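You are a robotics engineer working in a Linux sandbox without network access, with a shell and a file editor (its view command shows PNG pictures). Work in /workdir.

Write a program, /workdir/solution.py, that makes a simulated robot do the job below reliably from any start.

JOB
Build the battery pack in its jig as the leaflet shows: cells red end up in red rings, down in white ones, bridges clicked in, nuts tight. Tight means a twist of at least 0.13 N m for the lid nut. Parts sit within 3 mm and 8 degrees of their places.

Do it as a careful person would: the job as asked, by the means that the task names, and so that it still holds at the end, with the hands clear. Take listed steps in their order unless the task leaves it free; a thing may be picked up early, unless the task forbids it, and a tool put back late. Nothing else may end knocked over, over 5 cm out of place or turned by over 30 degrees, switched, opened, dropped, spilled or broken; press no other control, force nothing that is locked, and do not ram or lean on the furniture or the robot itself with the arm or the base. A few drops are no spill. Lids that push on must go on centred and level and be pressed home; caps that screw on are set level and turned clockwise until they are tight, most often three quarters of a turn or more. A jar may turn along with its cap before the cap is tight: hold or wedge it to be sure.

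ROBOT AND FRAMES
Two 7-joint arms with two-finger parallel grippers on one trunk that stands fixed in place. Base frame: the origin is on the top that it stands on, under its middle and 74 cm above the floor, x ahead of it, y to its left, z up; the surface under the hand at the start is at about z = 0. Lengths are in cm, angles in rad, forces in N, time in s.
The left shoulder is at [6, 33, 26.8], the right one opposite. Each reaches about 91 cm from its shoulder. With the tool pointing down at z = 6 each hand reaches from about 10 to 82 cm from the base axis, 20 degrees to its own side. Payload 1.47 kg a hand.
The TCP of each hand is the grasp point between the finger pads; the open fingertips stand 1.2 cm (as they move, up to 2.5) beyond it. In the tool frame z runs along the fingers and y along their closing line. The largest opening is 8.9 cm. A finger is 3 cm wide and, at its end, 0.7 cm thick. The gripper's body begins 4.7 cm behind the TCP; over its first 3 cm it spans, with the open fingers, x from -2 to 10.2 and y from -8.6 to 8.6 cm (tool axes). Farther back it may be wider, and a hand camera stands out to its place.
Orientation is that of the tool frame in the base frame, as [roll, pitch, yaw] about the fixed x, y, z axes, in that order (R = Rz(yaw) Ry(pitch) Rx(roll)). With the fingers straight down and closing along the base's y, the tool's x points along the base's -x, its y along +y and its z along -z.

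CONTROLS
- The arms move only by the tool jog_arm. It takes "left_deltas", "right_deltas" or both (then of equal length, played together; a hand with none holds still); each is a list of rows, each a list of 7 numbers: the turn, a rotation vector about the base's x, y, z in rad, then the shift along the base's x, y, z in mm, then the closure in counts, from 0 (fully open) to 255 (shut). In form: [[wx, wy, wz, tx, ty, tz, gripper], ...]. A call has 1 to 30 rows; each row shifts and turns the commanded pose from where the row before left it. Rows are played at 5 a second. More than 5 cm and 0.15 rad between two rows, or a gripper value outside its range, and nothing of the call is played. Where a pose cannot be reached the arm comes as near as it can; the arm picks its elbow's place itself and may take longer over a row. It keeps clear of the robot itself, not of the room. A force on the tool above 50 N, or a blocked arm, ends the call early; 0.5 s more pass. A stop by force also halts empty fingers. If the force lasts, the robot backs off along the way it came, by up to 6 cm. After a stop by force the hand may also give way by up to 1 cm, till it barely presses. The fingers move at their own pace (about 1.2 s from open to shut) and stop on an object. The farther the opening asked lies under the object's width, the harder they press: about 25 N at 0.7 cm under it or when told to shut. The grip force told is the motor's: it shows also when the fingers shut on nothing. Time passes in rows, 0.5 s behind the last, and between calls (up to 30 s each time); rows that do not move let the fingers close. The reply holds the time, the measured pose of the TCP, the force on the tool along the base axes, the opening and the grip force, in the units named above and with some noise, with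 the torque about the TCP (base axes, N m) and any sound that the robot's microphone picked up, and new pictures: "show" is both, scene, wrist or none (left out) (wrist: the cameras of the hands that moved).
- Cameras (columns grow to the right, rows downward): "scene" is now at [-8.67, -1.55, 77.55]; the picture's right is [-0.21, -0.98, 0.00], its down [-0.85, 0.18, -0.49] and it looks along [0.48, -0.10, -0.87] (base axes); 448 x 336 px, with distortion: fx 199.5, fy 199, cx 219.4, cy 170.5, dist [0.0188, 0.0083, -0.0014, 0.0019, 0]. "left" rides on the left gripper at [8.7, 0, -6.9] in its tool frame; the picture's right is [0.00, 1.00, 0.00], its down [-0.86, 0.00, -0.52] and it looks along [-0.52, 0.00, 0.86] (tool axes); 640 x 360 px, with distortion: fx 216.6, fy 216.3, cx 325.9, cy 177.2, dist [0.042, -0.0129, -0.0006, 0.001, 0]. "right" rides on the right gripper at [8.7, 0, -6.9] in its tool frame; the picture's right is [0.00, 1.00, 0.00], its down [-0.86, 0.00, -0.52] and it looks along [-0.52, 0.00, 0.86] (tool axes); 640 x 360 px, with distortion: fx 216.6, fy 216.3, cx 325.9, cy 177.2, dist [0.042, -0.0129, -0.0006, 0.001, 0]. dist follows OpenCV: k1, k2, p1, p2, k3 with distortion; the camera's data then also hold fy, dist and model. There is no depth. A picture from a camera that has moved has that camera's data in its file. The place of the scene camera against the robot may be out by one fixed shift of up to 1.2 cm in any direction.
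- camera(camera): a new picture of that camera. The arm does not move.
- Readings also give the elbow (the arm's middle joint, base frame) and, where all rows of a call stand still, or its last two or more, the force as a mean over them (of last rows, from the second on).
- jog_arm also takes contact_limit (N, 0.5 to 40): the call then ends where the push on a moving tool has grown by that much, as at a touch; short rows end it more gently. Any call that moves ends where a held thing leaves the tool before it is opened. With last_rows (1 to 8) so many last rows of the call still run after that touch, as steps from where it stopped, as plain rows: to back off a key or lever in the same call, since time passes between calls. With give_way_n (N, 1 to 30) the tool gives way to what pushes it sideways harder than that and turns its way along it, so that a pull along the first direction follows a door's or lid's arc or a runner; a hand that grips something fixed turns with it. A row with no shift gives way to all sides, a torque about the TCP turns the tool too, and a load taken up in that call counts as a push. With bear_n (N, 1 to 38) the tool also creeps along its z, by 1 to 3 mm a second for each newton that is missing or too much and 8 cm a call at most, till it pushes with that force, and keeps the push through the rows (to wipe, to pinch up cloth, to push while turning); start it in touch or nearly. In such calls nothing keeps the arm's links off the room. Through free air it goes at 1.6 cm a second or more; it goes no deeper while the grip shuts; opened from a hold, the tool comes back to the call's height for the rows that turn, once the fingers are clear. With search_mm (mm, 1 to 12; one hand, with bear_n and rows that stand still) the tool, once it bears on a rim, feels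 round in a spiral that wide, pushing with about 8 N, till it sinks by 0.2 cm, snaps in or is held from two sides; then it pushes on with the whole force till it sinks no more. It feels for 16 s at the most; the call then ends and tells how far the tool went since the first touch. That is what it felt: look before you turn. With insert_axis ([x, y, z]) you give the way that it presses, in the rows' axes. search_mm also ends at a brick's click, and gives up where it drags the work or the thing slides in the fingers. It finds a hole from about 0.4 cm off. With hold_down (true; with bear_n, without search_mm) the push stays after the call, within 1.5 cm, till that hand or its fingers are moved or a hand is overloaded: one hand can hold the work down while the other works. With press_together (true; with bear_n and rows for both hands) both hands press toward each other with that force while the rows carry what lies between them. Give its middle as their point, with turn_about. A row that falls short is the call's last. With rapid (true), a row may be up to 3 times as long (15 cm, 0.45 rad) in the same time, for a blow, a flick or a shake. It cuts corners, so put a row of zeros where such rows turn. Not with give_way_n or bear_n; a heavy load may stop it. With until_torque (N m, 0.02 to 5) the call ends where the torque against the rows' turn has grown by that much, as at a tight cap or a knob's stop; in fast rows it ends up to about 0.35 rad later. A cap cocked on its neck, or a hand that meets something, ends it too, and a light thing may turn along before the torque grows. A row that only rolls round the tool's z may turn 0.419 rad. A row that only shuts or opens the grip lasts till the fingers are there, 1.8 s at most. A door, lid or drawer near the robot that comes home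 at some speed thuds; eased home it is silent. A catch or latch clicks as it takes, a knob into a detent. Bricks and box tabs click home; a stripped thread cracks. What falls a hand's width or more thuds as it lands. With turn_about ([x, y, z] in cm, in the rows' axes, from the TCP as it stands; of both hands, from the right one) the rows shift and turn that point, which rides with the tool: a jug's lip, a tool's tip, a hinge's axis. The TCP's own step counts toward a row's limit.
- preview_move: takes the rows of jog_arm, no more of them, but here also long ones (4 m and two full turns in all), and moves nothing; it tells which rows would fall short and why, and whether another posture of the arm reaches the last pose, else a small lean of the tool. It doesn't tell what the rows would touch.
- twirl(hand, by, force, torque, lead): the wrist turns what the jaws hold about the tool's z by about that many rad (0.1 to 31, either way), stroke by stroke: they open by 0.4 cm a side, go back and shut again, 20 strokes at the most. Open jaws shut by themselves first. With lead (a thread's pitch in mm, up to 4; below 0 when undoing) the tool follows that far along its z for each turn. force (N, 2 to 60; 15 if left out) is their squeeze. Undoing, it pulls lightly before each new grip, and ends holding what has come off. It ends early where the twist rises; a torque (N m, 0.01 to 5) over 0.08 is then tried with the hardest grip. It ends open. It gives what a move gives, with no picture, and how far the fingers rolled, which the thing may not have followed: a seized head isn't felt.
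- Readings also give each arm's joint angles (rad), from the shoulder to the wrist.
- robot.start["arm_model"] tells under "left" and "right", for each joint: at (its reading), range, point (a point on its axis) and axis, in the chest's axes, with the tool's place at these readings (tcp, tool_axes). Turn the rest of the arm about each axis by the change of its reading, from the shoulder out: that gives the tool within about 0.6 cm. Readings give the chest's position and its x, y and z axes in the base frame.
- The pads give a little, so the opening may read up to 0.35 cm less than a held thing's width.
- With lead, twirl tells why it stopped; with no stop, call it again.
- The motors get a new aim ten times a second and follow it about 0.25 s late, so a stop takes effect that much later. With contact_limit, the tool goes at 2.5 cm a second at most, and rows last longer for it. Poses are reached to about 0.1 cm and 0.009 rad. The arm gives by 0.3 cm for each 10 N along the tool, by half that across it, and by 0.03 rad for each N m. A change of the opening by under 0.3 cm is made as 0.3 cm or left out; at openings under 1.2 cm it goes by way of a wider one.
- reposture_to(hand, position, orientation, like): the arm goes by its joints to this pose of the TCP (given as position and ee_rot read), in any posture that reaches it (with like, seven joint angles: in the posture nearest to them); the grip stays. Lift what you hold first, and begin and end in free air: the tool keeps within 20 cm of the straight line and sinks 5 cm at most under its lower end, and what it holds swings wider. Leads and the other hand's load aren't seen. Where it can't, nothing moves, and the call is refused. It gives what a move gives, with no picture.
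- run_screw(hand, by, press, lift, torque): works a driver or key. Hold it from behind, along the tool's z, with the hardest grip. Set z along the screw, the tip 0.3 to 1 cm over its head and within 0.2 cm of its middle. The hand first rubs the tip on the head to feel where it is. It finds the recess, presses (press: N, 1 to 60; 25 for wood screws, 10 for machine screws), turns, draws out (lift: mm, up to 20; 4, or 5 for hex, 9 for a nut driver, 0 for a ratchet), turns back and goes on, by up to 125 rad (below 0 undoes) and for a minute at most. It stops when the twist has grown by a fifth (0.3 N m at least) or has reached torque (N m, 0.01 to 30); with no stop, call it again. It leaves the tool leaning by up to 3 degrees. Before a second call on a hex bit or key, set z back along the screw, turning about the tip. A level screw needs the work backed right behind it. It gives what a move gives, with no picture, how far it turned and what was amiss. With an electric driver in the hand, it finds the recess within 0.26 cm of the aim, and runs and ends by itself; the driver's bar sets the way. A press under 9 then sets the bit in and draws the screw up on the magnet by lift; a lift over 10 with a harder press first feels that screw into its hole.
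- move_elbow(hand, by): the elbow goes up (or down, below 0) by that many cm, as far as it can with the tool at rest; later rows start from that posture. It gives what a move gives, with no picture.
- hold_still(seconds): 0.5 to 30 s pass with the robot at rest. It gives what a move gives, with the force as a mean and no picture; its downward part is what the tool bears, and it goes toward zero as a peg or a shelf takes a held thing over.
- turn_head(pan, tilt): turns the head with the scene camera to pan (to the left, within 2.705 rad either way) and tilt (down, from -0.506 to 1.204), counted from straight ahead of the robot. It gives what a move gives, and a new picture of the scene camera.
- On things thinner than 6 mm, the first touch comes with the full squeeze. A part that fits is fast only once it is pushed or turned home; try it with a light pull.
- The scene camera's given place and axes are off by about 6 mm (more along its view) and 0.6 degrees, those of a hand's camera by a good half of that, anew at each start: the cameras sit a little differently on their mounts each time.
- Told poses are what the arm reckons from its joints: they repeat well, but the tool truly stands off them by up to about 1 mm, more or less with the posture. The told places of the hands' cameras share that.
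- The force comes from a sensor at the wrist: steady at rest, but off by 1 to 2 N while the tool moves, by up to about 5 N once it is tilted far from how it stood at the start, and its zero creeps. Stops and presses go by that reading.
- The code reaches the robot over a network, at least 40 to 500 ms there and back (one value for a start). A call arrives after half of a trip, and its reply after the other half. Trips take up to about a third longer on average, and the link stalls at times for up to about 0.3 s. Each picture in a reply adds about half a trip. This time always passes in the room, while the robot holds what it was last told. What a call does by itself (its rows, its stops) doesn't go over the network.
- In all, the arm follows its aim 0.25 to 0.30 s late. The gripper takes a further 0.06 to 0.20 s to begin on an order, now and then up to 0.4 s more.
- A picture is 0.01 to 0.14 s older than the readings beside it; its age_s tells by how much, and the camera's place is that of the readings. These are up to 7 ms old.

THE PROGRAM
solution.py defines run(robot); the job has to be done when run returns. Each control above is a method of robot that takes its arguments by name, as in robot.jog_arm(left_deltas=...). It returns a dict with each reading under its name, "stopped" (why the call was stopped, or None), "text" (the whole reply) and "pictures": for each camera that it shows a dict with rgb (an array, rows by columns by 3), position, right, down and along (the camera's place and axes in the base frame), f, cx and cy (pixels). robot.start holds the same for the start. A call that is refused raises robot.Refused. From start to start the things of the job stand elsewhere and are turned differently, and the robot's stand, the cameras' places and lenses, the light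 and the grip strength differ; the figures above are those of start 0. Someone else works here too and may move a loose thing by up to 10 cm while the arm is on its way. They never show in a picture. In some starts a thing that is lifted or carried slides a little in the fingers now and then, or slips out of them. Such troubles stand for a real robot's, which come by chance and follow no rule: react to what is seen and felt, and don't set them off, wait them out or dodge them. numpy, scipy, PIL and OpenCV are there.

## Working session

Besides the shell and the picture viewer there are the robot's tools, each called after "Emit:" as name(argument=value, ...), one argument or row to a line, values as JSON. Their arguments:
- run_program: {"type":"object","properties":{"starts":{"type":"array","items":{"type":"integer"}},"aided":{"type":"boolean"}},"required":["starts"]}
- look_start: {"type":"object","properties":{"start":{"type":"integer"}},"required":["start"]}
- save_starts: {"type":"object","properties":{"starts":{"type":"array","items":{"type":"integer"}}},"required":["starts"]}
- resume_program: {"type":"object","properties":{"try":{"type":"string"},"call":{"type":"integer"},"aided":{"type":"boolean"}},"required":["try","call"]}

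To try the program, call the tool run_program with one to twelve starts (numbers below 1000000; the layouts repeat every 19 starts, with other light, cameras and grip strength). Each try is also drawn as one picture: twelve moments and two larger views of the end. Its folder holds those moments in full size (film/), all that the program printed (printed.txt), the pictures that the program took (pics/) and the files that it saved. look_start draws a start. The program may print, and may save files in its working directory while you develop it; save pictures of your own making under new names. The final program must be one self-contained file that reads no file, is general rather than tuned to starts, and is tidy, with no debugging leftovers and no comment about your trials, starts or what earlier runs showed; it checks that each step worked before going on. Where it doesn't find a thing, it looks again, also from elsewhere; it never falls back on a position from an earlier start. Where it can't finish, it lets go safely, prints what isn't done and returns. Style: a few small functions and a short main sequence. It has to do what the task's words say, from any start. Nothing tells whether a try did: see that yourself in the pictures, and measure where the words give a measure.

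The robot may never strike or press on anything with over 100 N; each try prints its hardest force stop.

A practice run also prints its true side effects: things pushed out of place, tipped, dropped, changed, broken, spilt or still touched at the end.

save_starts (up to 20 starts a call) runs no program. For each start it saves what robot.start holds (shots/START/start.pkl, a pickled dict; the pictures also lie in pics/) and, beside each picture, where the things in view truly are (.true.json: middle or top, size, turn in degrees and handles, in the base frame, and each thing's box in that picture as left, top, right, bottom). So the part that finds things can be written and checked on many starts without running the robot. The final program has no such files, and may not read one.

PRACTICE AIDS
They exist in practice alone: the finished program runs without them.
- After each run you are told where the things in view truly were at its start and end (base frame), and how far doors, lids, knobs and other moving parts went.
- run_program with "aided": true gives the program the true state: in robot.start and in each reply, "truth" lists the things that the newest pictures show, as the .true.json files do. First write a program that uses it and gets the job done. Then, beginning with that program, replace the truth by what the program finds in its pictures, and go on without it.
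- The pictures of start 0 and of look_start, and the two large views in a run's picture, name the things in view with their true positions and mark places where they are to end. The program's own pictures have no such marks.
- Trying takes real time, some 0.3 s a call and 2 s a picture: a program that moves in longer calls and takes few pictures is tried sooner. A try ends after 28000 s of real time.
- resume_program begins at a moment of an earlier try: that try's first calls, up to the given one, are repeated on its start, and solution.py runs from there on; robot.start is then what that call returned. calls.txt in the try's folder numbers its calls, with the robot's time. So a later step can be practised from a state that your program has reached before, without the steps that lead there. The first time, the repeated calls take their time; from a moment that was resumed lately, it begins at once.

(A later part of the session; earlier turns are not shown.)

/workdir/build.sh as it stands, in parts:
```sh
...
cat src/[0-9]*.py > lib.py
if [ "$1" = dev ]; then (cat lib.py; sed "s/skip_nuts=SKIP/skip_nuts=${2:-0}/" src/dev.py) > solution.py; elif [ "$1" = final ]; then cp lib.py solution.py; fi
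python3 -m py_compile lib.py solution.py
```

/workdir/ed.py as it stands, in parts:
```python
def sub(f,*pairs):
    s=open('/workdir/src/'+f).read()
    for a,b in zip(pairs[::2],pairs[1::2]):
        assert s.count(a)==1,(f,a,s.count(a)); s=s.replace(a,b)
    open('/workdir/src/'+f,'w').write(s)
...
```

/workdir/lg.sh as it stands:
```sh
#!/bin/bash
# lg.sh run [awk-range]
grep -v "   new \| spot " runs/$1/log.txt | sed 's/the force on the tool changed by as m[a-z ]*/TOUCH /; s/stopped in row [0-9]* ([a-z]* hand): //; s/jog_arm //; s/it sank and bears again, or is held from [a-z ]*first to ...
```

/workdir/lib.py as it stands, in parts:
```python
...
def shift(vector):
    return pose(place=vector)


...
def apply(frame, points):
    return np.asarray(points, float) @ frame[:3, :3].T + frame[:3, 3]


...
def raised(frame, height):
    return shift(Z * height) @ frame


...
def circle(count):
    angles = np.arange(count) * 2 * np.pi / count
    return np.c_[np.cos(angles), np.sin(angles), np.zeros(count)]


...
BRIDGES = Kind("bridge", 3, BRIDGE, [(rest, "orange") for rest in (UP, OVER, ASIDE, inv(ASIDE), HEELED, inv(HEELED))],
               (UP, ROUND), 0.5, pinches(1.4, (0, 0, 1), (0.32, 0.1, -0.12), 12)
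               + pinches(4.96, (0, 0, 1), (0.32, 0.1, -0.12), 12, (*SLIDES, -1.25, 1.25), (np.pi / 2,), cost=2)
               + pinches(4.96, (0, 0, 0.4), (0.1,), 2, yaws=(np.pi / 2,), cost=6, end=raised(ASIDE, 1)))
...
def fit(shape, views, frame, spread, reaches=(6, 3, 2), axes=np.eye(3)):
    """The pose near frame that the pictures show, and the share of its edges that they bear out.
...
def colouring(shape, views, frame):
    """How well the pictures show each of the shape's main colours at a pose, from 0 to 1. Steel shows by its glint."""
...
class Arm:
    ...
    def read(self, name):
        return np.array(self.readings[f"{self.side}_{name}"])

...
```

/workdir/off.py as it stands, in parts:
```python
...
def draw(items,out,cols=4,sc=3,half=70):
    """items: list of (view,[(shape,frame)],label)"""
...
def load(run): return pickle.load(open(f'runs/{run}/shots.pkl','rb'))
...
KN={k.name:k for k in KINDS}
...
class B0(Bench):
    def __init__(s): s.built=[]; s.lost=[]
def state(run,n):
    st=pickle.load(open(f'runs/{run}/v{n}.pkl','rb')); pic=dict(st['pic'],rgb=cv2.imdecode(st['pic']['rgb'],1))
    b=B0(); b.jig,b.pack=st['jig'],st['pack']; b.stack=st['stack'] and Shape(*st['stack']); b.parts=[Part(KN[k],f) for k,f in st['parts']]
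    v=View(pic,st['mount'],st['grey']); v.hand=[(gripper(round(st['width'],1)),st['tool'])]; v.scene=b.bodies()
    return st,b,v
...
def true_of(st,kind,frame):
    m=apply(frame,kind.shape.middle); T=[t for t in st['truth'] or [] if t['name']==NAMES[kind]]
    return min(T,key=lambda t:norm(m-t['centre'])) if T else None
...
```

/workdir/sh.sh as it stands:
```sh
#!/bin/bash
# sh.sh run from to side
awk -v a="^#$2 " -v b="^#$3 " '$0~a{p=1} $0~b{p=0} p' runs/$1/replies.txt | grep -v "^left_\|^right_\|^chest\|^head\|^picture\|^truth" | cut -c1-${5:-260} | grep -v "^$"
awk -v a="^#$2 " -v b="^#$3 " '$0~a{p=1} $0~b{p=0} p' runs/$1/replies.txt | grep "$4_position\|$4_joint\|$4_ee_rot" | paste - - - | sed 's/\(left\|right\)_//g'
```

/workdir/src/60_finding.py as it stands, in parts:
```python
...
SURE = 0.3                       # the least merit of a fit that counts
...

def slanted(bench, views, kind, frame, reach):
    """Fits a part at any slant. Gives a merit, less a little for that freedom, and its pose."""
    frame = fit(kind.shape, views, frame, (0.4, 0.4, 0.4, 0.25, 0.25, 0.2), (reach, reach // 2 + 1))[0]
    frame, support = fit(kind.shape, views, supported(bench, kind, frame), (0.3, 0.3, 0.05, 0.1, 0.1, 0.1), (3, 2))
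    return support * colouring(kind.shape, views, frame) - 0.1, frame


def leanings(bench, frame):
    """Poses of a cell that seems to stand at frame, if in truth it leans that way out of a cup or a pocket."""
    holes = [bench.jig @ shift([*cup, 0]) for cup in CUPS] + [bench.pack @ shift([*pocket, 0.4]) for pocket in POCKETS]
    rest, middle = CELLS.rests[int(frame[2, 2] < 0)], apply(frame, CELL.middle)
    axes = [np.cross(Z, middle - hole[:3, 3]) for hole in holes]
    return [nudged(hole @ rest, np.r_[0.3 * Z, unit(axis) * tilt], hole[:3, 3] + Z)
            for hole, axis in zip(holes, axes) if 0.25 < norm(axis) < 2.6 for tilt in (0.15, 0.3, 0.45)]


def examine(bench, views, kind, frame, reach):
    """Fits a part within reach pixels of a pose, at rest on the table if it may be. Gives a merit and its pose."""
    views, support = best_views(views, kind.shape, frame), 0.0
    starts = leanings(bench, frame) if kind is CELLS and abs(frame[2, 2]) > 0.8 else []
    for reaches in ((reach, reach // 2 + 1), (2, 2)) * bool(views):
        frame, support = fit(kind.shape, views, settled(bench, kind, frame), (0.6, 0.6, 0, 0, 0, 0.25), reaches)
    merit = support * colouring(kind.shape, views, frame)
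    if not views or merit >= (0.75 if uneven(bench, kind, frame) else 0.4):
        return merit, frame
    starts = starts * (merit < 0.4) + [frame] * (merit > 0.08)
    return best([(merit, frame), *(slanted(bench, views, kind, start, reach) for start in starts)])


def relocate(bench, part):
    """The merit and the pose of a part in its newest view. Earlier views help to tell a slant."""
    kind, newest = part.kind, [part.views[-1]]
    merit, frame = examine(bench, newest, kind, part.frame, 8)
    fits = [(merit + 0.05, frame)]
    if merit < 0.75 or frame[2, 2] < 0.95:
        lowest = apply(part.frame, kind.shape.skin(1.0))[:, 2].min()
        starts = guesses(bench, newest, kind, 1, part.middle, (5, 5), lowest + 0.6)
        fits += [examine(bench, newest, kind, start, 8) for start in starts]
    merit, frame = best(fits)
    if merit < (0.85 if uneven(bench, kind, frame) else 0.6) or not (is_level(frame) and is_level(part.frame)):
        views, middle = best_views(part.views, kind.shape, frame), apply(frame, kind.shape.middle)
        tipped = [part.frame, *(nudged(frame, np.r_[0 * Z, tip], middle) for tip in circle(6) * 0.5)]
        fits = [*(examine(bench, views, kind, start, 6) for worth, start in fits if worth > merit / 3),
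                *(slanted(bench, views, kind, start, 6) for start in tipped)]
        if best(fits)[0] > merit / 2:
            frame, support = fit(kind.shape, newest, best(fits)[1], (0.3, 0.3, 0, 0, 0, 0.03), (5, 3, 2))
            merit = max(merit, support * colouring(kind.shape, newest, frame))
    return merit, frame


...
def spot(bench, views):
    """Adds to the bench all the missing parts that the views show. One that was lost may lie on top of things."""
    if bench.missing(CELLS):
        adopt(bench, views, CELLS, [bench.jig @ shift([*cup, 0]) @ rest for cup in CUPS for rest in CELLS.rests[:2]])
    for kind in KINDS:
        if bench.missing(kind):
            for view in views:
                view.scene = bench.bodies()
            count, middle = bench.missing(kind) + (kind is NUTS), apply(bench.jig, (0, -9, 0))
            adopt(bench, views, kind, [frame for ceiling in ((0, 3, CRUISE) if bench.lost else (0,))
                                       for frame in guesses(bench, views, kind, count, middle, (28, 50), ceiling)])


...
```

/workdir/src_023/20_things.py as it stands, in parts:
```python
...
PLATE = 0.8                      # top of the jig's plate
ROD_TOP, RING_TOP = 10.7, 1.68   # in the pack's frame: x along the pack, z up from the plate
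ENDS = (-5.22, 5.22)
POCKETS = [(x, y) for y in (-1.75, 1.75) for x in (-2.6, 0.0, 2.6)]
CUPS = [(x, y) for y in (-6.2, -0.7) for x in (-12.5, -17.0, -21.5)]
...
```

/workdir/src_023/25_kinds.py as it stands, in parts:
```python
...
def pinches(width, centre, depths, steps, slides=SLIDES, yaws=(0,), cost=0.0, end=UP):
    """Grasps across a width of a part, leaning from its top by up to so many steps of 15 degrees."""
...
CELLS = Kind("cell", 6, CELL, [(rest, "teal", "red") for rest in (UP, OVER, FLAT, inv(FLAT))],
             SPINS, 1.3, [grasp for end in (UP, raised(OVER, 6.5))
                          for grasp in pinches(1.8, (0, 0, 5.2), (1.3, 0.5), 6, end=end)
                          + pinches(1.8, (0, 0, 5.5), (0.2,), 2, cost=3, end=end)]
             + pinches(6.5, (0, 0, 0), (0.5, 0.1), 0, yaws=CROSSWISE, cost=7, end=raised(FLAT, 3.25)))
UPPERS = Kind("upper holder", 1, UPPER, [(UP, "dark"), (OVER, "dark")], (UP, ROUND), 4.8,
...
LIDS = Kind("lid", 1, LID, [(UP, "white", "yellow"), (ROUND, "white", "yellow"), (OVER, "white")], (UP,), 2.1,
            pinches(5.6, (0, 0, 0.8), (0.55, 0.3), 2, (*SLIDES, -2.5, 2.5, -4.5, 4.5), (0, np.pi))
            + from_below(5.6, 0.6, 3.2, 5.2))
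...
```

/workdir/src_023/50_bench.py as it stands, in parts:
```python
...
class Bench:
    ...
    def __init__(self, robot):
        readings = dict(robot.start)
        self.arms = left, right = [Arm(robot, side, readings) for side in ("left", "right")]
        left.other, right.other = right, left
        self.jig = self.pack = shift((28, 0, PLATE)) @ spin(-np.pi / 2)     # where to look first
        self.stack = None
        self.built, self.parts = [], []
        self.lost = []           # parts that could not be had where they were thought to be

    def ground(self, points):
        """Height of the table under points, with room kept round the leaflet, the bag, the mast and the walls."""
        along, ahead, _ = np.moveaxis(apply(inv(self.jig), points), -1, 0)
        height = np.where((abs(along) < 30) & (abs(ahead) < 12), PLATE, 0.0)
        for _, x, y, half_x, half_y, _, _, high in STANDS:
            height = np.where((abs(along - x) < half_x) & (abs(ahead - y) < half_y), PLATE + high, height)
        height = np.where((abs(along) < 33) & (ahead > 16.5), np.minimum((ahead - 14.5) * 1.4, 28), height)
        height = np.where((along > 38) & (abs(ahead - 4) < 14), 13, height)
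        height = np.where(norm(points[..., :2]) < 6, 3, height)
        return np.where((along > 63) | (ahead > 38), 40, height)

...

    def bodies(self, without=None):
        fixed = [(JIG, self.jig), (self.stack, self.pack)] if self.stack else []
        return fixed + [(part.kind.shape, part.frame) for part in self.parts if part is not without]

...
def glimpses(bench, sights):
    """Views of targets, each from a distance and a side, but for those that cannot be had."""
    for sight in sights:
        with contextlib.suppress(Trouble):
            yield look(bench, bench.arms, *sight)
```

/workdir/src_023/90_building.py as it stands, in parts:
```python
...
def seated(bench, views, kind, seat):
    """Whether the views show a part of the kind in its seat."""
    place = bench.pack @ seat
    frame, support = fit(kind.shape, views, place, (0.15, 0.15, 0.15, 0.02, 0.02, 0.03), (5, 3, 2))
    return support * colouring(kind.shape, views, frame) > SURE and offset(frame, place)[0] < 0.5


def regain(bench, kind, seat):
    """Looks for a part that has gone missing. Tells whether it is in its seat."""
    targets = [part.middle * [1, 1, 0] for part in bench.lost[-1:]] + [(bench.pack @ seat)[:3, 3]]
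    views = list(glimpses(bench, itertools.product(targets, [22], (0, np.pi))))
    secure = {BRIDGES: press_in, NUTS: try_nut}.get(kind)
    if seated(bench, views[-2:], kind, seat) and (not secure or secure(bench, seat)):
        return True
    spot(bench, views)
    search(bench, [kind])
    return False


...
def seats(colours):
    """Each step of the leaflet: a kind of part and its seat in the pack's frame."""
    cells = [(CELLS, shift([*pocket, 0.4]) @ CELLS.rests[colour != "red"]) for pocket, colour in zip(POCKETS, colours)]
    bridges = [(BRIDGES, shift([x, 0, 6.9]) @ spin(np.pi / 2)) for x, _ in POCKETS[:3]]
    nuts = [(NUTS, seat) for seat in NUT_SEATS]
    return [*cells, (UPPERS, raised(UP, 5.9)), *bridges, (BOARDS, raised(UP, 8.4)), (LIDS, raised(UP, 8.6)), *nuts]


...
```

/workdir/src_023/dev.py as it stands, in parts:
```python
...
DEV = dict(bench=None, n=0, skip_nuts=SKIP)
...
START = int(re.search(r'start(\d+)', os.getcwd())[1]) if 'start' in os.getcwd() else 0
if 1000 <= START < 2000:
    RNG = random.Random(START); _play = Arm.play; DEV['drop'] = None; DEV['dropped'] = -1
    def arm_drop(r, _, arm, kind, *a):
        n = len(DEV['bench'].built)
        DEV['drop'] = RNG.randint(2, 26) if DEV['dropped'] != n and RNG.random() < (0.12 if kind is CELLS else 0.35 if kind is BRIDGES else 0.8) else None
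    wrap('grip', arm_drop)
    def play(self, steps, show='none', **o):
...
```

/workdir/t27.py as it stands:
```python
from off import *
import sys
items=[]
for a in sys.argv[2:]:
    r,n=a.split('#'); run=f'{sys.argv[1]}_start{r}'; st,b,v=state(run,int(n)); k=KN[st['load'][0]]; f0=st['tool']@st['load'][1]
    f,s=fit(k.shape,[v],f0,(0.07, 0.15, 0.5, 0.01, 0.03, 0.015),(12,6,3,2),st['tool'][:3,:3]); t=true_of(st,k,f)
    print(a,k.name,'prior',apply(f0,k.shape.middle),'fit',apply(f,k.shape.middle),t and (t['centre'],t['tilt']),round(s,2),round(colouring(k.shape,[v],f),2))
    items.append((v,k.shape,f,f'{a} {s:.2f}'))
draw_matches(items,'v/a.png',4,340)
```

```bash
cd /workdir && grep -n "colouring(" src/[5-9]*.py && cat > /tmp/e.py <<'EOF'
from ed import *
sub('25_kinds.py','pinches(6.5, (0, 0, 0), (0.5, 0.1), 0,','pinches(6.5, (0, 0, 0), (0.55, 0.1, -0.5), 0,')
sub('60_finding.py','''def slanted(''','''def credit(kind, views, frame, support):
    """The merit of a fit. A lid's underside looks much like a corner of the plate, so it has to fit better."""
    return (support * colouring(kind.shape, views, frame)) ** (2 if kind is LIDS and frame[2, 2] < 0 else 1)


def slanted(''',
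'return support * colouring(kind.shape, views, frame) - 0.1, frame','return credit(kind, views, frame, support) - 0.1, frame',
'merit = support * colouring(kind.shape, views, frame)\n','merit = credit(kind, views, frame, support)\n',
'max(merit, support * colouring(kind.shape, newest, frame))','max(merit, credit(kind, newest, frame, support))',
'''    holes = [bench.jig @ shift([*cup, 0]) for cup in CUPS] + [bench.pack @ shift([*pocket, 0.4]) for pocket in POCKETS]
''','',
'for hole in holes]','for hole in bench.holes()]','zip(holes, axes)','zip(bench.holes(), axes)',
'[bench.jig @ shift([*cup, 0]) @ rest for cup in CUPS for rest in CELLS.rests[:2]]','[hole @ rest for hole in bench.holes() for rest in CELLS.rests[:2]]')
sub('50_bench.py','''    def bodies(self''','''    def holes(self):
        """The floors of the cups and the pockets, in which cells can stand."""
        return ([self.jig @ shift([*cup, 0]) for cup in CUPS]
                + [self.pack @ shift([*pocket, POCKET_FLOOR]) for pocket in POCKETS])

    def bodies(self''',
'''        for _, x, y, half_x''','''        height = np.where((abs(along) < 4) & (abs(ahead) < 3), PLATE + POCKET_FLOOR, height)
        for _, x, y, half_x''',
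'''        self.lost = []           # parts that could not be had where they were thought to be
''','''        self.lost = []           # parts that could not be had where they were thought to be
        self.sides = itertools.cycle(circle(5)[[1, 3, 0, 2, 4]])     # from which to look for them, in turn
''')
sub('20_things.py','''ROD_TOP, RING_TOP = 10.7, 1.68   # in the pack's frame: x along the pack, z up from the plate
''','''ROD_TOP, RING_TOP = 10.7, 1.68   # in the pack's frame: x along the pack, z up from the plate
POCKET_FLOOR = 0.4
''')
sub('90_building.py','''    views = list(glimpses(bench, itertools.product(targets, [22], (0, np.pi))))
''','''    side = 5 * next(bench.sides)
    sights = [(target + sign * side, 22, yaw) for target in targets for sign, yaw in ((1, 0), (-1, np.pi))]
    views = list(glimpses(bench, sights))
''','return support * colouring(kind.shape, views, frame) > SURE and','return credit(kind, views, frame, support) > SURE and',
'''    cells = [(CELLS, shift([*pocket, 0.4]) @ CELLS.rests[colour != "red"]) for pocket, colour in zip(POCKETS, colours)]''',
'''    cells = [(CELLS, shift([*pocket, POCKET_FLOOR]) @ CELLS.rests[colour != "red"])
             for pocket, colour in zip(POCKETS, colours)]''')
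EOF
PYTHONPATH=. python3 /tmp/e.py && ./build.sh && grep -n "def circle" -A4 src/10*.py && sed -i 's/for G,play in (.*/for G,play in ((CELLS.grasps,WIDE),):/' t59.py && OMP_NUM_THREADS=1 python3 t59.py; sed -i 's/def __init__(s): s.built=\[\]; s.lost=\[\]/def __init__(s): s.built=[]; s.lost=[]/' off.py
```

```text
src/60_finding.py:155:    return support * colouring(kind.shape, views, frame) - 0.1, frame
src/60_finding.py:173:    merit = support * colouring(kind.shape, views, frame)
src/60_finding.py:197:            merit = max(merit, support * colouring(kind.shape, newest, frame))
src/90_building.py:174:    return support * colouring(kind.shape, views, frame) > SURE and offset(frame, place)[0] < 0.5
90:def circle(count):
91-    angles = np.arange(count) * 2 * np.pi / count
92-    return np.c_[np.cos(angles), np.sin(angles), np.zeros(count)]
93-
94-
[3] [0.97] [0.97]
```

```bash
cd /workdir && F='reposture\|recover\|line_up T\|travel T\|lead_in\|search$\|regain\|line_up\|SEATED\|plan None\|borne'; show(){ echo "== $1"; ./lg.sh 023_start$1 | grep -v "$F" | grep -B$3 -A$4 -m${5:-1} "attempt TROUBLE.*$2" | cut -c1-165; }; show 153 "fell short" 3 2; show 170 "not in the hand" 4 3; show 1072 "did not go" 12 2; show 1076 "missed the nut" 4 2 2; show 1078 "missed the bridge" 4 2
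```

```text
== 153
 352.1 #113 lower 0.15
 354.1 #114 right {'bear_n': 22} None heard: snap [33.59 -6.81 10.92] F [-6.5 -5.3 22. ] w 1.4
 358.6 #116 plan left cost 6.8 g0.0 w1.4 lean 0,0 yaw -39,0 from [ 7.82 -14.42 0.7 ]
 376.5 #121 attempt TROUBLE the arm fell short of a pose
 378.0 #122 plan left cost 8.4 g1.8 w1.4 lean 0,0 yaw 141,-180 from [ 7.82 -14.42 0.7 ]
 387.1 #125 refresh True [0.22 0. ] [0.73, 0.92, 0.89, 0.9] bridge [ 7.62 -14.31 0.7 ] t0 y141.3 err [0.22 0.09 0. ] t0 y-129.0
== 170
 553.9 #180 plan right cost 1.6 g0.0 w5.6 lean 0,0 yaw 90,90 from [ 41.55 -16.42 1.5 ]
 558.3 #181 refresh True [0.05 0. ] [0.64, 0.92, 0.86, 0.85] lid [ 41.56 -16.47 1.5 ] t0 y-90.0 err [0.06 0.03 0. ] t0 y-90.0
 567.7 #186 grip 5.64
 572.6 #188 inspect TROUBLE the lid is not in the hand as it was
 572.6 #188 attempt TROUBLE the lid is not in the hand as it was
 575.2 #189 set_down
 584.0 #191 right {'cl': 4} TOUCH [40.91 18.84 3.23] F [0.1 0.1 0.9] w 5.64
 588.9 #194 plan right cost 1.4 g0.0 w5.6 lean 0,0 yaw 90,90 from [40.91 18.66 1.5 ]
== 1072
 456.7 #136 inspect [-0.06 -0.01 0.01] [-0.01 -0.75 -0.03] [0.79, 0.76, 0.4, 0.23] bridge [ 28.68 -11.93 14.22] t1 y-179.9 err [-0.02 -0.03 0.22] t0 y90.0
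 463.7 #139 left {'cl': 6.3} TOUCH [ 28.44 -11.92 11.63] F [0.2 0.1 0.5] w 1.4
 463.7 #139 lower 0.60
 467.2 #141 left {'cl': 6.3} TOUCH [ 28.47 -11.95 11.6 ] F [0.4 0.1 0.3] w 1.4
 467.2 #141 lower 0.57
 484.6 #142 left {'bear_n': 9, 'search_mm': 5} None the left tool went since the first touch: [-0.89, 0.58, -0.08] [ 27.58 -11.44 11.51] F [ 5.3 -4.4 9. ] w 1.4
 488.5 #144 inspect [-0.05 0.01 0.01] [-0. -0.84 0.01] [0.88, 0.84, 0.37, 0.2] bridge [ 28.57 -11.9 14.27] t1 y-179.6 err [-0.03 -0. 0.17] t0 y90.0
 495.9 #147 left {'cl': 6.3} TOUCH [ 28.47 -11.92 11.6 ] F [0.6 0. 0.3] w 1.4
 495.9 #147 lower 0.57
 499.5 #149 left {'cl': 6.3} TOUCH [ 28.49 -11.93 11.58] F [0.4 0.3 0.2] w 1.4
 499.5 #149 lower 0.55
 517.0 #150 left {'bear_n': 9, 'search_mm': 5} None the left tool went since the first touch: [-0.42, 0.82, -0.06] [ 28.07 -11.15 11.52] F [ 0.7 -7.6 9.1] w 1.4
 517.0 #150 attempt TROUBLE the bridge did not go into its place
 519.3 #151 set_down
 528.6 #154 left {'cl': 4} TOUCH [36.02 0.5 4.27] F [0.1 0.6 0.4] w 1.4
== 1076
1118.5 #308 plan_handover left cost 12.4 g6.0 w1.4 lean 15,45 yaw 55,-113 from [ 37.93 -15.66 1.87]
1148.1 #312 refresh True [0.08 0.01] [0.74, 0.56, 0.73, 0.77] nut [ 37.86 -15.62 1.87] t90 y54.3 err [-0.24 0.08 -0.03] t90 y-38.0
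1160.6 #317 grip TROUBLE the fingers missed the nut
1160.6 #317 grip TROUBLE the fingers missed the nut
1160.6 #317 attempt TROUBLE the fingers missed the nut
1197.5 #326 plan_handover right cost 12.5 g6.0 w1.4 lean 15,45 yaw 47,113 from [ 37.68 -15.41 1.87]
1228.1 #329 refresh True [0.07 0.01] [0.75, 0.76, 0.76, 0.79] nut [ 37.73 -15.45 1.87] t90 y47.7 err [-0.17 0.05 -0.03] t90 y-42.0
1238.9 #333 grip TROUBLE the fingers missed the nut
1238.9 #333 grip TROUBLE the fingers missed the nut
1238.9 #333 attempt TROUBLE the fingers missed the nut
1270.7 #341 plan_handover left cost 12.7 g6.0 w1.4 lean 15,45 yaw -137,67 from [ 37.63 -15.33 1.87]
1303.6 #345 refresh True [0.06 0.01] [0.76, 0.78, 0.77, 0.58] nut [ 37.57 -15.34 1.87] t90 y42.7 err [-0.23 0.06 -0.03] t90 y-48.0
== 1078
 437.2 #151 plan left cost 1.4 g0.0 w1.4 lean 0,0 yaw -0,-0 from [ 27.34 -19.7 1.5 ]
 441.0 #152 refresh True [0.25 0. ] [0.61, 0.91, 0.87, 0.83] bridge [ 27.58 -19.78 1.5 ] t0 y-0.3 err [ 0.28 -0.08 0. ] t0 y-90.0
 449.2 #156 grip TROUBLE the fingers missed the bridge
 449.2 #156 grip TROUBLE the fingers missed the bridge
 449.2 #156 attempt TROUBLE the fingers missed the bridge
 481.6 #163 plan left cost 4.0 g2.0 w4.96 lean 0,0 yaw -155,-90 from [26.79 -4.37 1.5 ]
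 503.0 #164 refresh True [0.12 0.02] [0.57, 0.51, 0.85, 0.85] bridge [26.9 -4.34 1.5 ] t0 y115.8 err [ 0.1 -0.04 0. ] t0 y-155.0
```

```bash
cd /workdir && ./sh.sh 023_start1076 316 317 left | cut -c1-300 | grep -i "width\|#\|stop" | head; ./sh.sh 023_start1076 332 333 right | grep -i "width" ; ./sh.sh 023_start1078 154 156 left | grep -i "width\|#\|stop\|position" | cut -c1-200; ./lg.sh 023_start1078 | grep "#163 S" ; ./lg.sh 023_start1072 | grep "line_up pack" | sed -n 7,11p; python3 - <<'EOF'
import pickle
for r,n,name in (('023_start1078',152,'contact bridge'),('023_start1078',159,'contact bridge'),('023_start1078',163,'contact bridge'),('023_start1072',136,'upper cell holder'),('023_start1072',144,'upper cell holder')):
    try: print(r,n,[(t['centre'],t['yaw'],t['tilt']) for t in pickle.load(open(f'/workdir/runs/{r}/v{n}.pkl','rb'))['truth'] if t['name']==name])
    except Exception as e: print(e)
EOF
OMP_NUM_THREADS=1 python3 t27.py 2>&1 | tail -1; cat > /tmp/a.py <<'EOF'
import sys; sys.path.insert(0,'/workdir')
from off import *
items=[]
for run,n in (('023_start170',188),('023_start1072',136)):
    st,b,v=state(run,n); k=KN[st['load'][0]]; held=st['tool']@st['load'][1]; t=true_of(st,k,held); print(apply(held,k.shape.middle),t['centre'],t['tilt'],t['yaw'],st['grey'])
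    spread = np.r_[np.maximum((0.07, 0.15, 0.07), 0.4 * abs(st['tool'][2, :3])), 0.01, 0.03, 0.015]
    for slide in (0,.7):
        f,s=fit(k.shape,[v],raised(held,-slide),spread,(8,4,2),st['tool'][:3,:3]); items.append((v,[(k.shape,f)],round(s,2)))
draw(items,'v/a.png',sc=2)
EOF
OMP_NUM_THREADS=1 python3 /tmp/a.py
```

```text
#316 left jog_arm {'left_deltas': 2, 'show': 'none'} clock: 1158.7
#154 left jog_arm {'left_deltas': 15, 'show': 'none', 'contact_limit': 6} clock: 446.2
#155 left jog_arm {'left_deltas': 2, 'show': 'none'} clock: 447.7
position: [27.67, -19.81, 3.98]	ee_rot: [3.14, -0.005, -0.004]	joint angles: [1.124, 0.579, 0.066, 1.815, -0.059, 0.745, 1.218]
position: [27.66, -19.81, 3.98]	ee_rot: [3.14, -0.005, -0.004]	joint angles: [1.124, 0.579, 0.066, 1.815, -0.059, 0.745, 1.218]
 481.6 #163 SEATED False 0.04 0.03 bridge [33.65 -4.54 8.4 ] t0 y-0.0 err [ 0.15 -2.64 0. ] t0 y90.0
 389.6 #116 line_up pack [ 28.76 -14.47] -89.88 0.66 resid [ 0.03 -0.02]
 429.6 #130 line_up pack [ 28.72 -14.52] -89.79 0.6 resid [0.06 0.01]
 461.7 #138 line_up pack [ 28.65 -14.48] -89.69 0.65 resid [0.01 0.03]
 493.6 #146 line_up pack [ 28.68 -14.48] -89.98 0.62 resid [-0.01 0.05]
 555.5 #166 line_up pack [ 28.64 -14.5 ] -89.77 0.69 resid [-0.06 0.03]
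023_start1078 152 [([26.8, -4.3, 1.5], -155.0, 0), ([27.3, -19.7, 1.5], -90.0, 0), ([33.5, -1.9, 8.4], 90.0, 0)]
023_start1078 159 [([26.8, -4.3, 1.5], -155.0, 0), ([26.8, -12.0, 1.5], 89.0, 180), ([33.5, -1.9, 8.4], 90.0, 0)]
023_start1078 163 [([26.8, -4.3, 1.5], -155.0, 0), ([26.8, -12.0, 1.5], 89.0, 180), ([33.5, -1.9, 8.4], 90.0, 0)]
023_start1072 136 [([28.5, -14.5, 8.0], -90.0, 0)]
023_start1072 144 [([28.5, -14.5, 8.0], -90.0, 0)]
ValueError: need at least one array to concatenate
[26.579  0.493 14.261] [26.4, -5.7, 14.3] 0 -92.0 [119.509 114.04  104.631]
[ 28.73  -11.945  14.216] [28.7, -11.9, 14.0] 0 90.0 [149.44  144.733 135.896]
```

View /workdir/v/a.png

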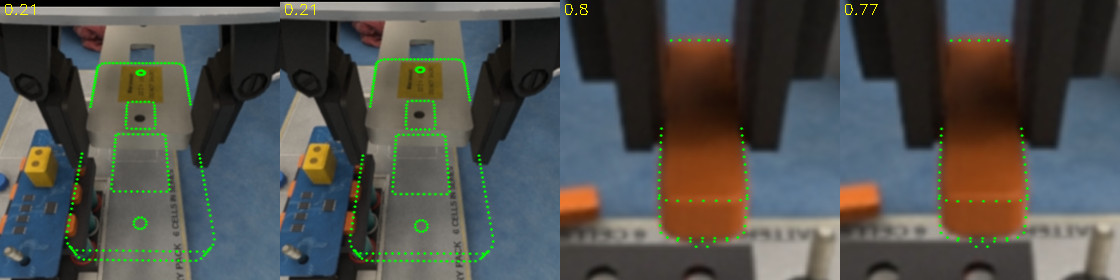

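```bash
cd /workdir && python3 - <<'EOF'
s=open('src/dev.py').read()
s=s.replace("if 1000 <= START < 2000:","if 1000 <= START < 4000:")
s=s.replace("""        DEV['drop'] = RNG.randint(2, 26) if DEV['dropped'] != n and RNG.random() < (0.12 if kind is CELLS else 0.35 if kind is BRIDGES else 0.8) else None
""","""        chance = (0.12 if kind is CELLS else 0.35 if kind is BRIDGES else 0.8) if START < 2000 else 0.9 if START < 3000 else (0 if kind is CELLS else 0.5 if kind is BRIDGES else 0.9)
        DEV['drop'] = (RNG.randint(2, 26) if START < 2000 else RNG.randint(4, 16)) if DEV['dropped'] != n and RNG.random() < chance else None
""")
s+="""if 2000 <= START < 3000:
    _seats2 = seats
    def seats(c): return _seats2(c)[:6]
    def tighten(*a): return True
"""
open('src/dev.py','w').write(s)
EOF
./build.sh dev && rm -rf src_024 && cp -r src src_024
```

```text
(no output)
```

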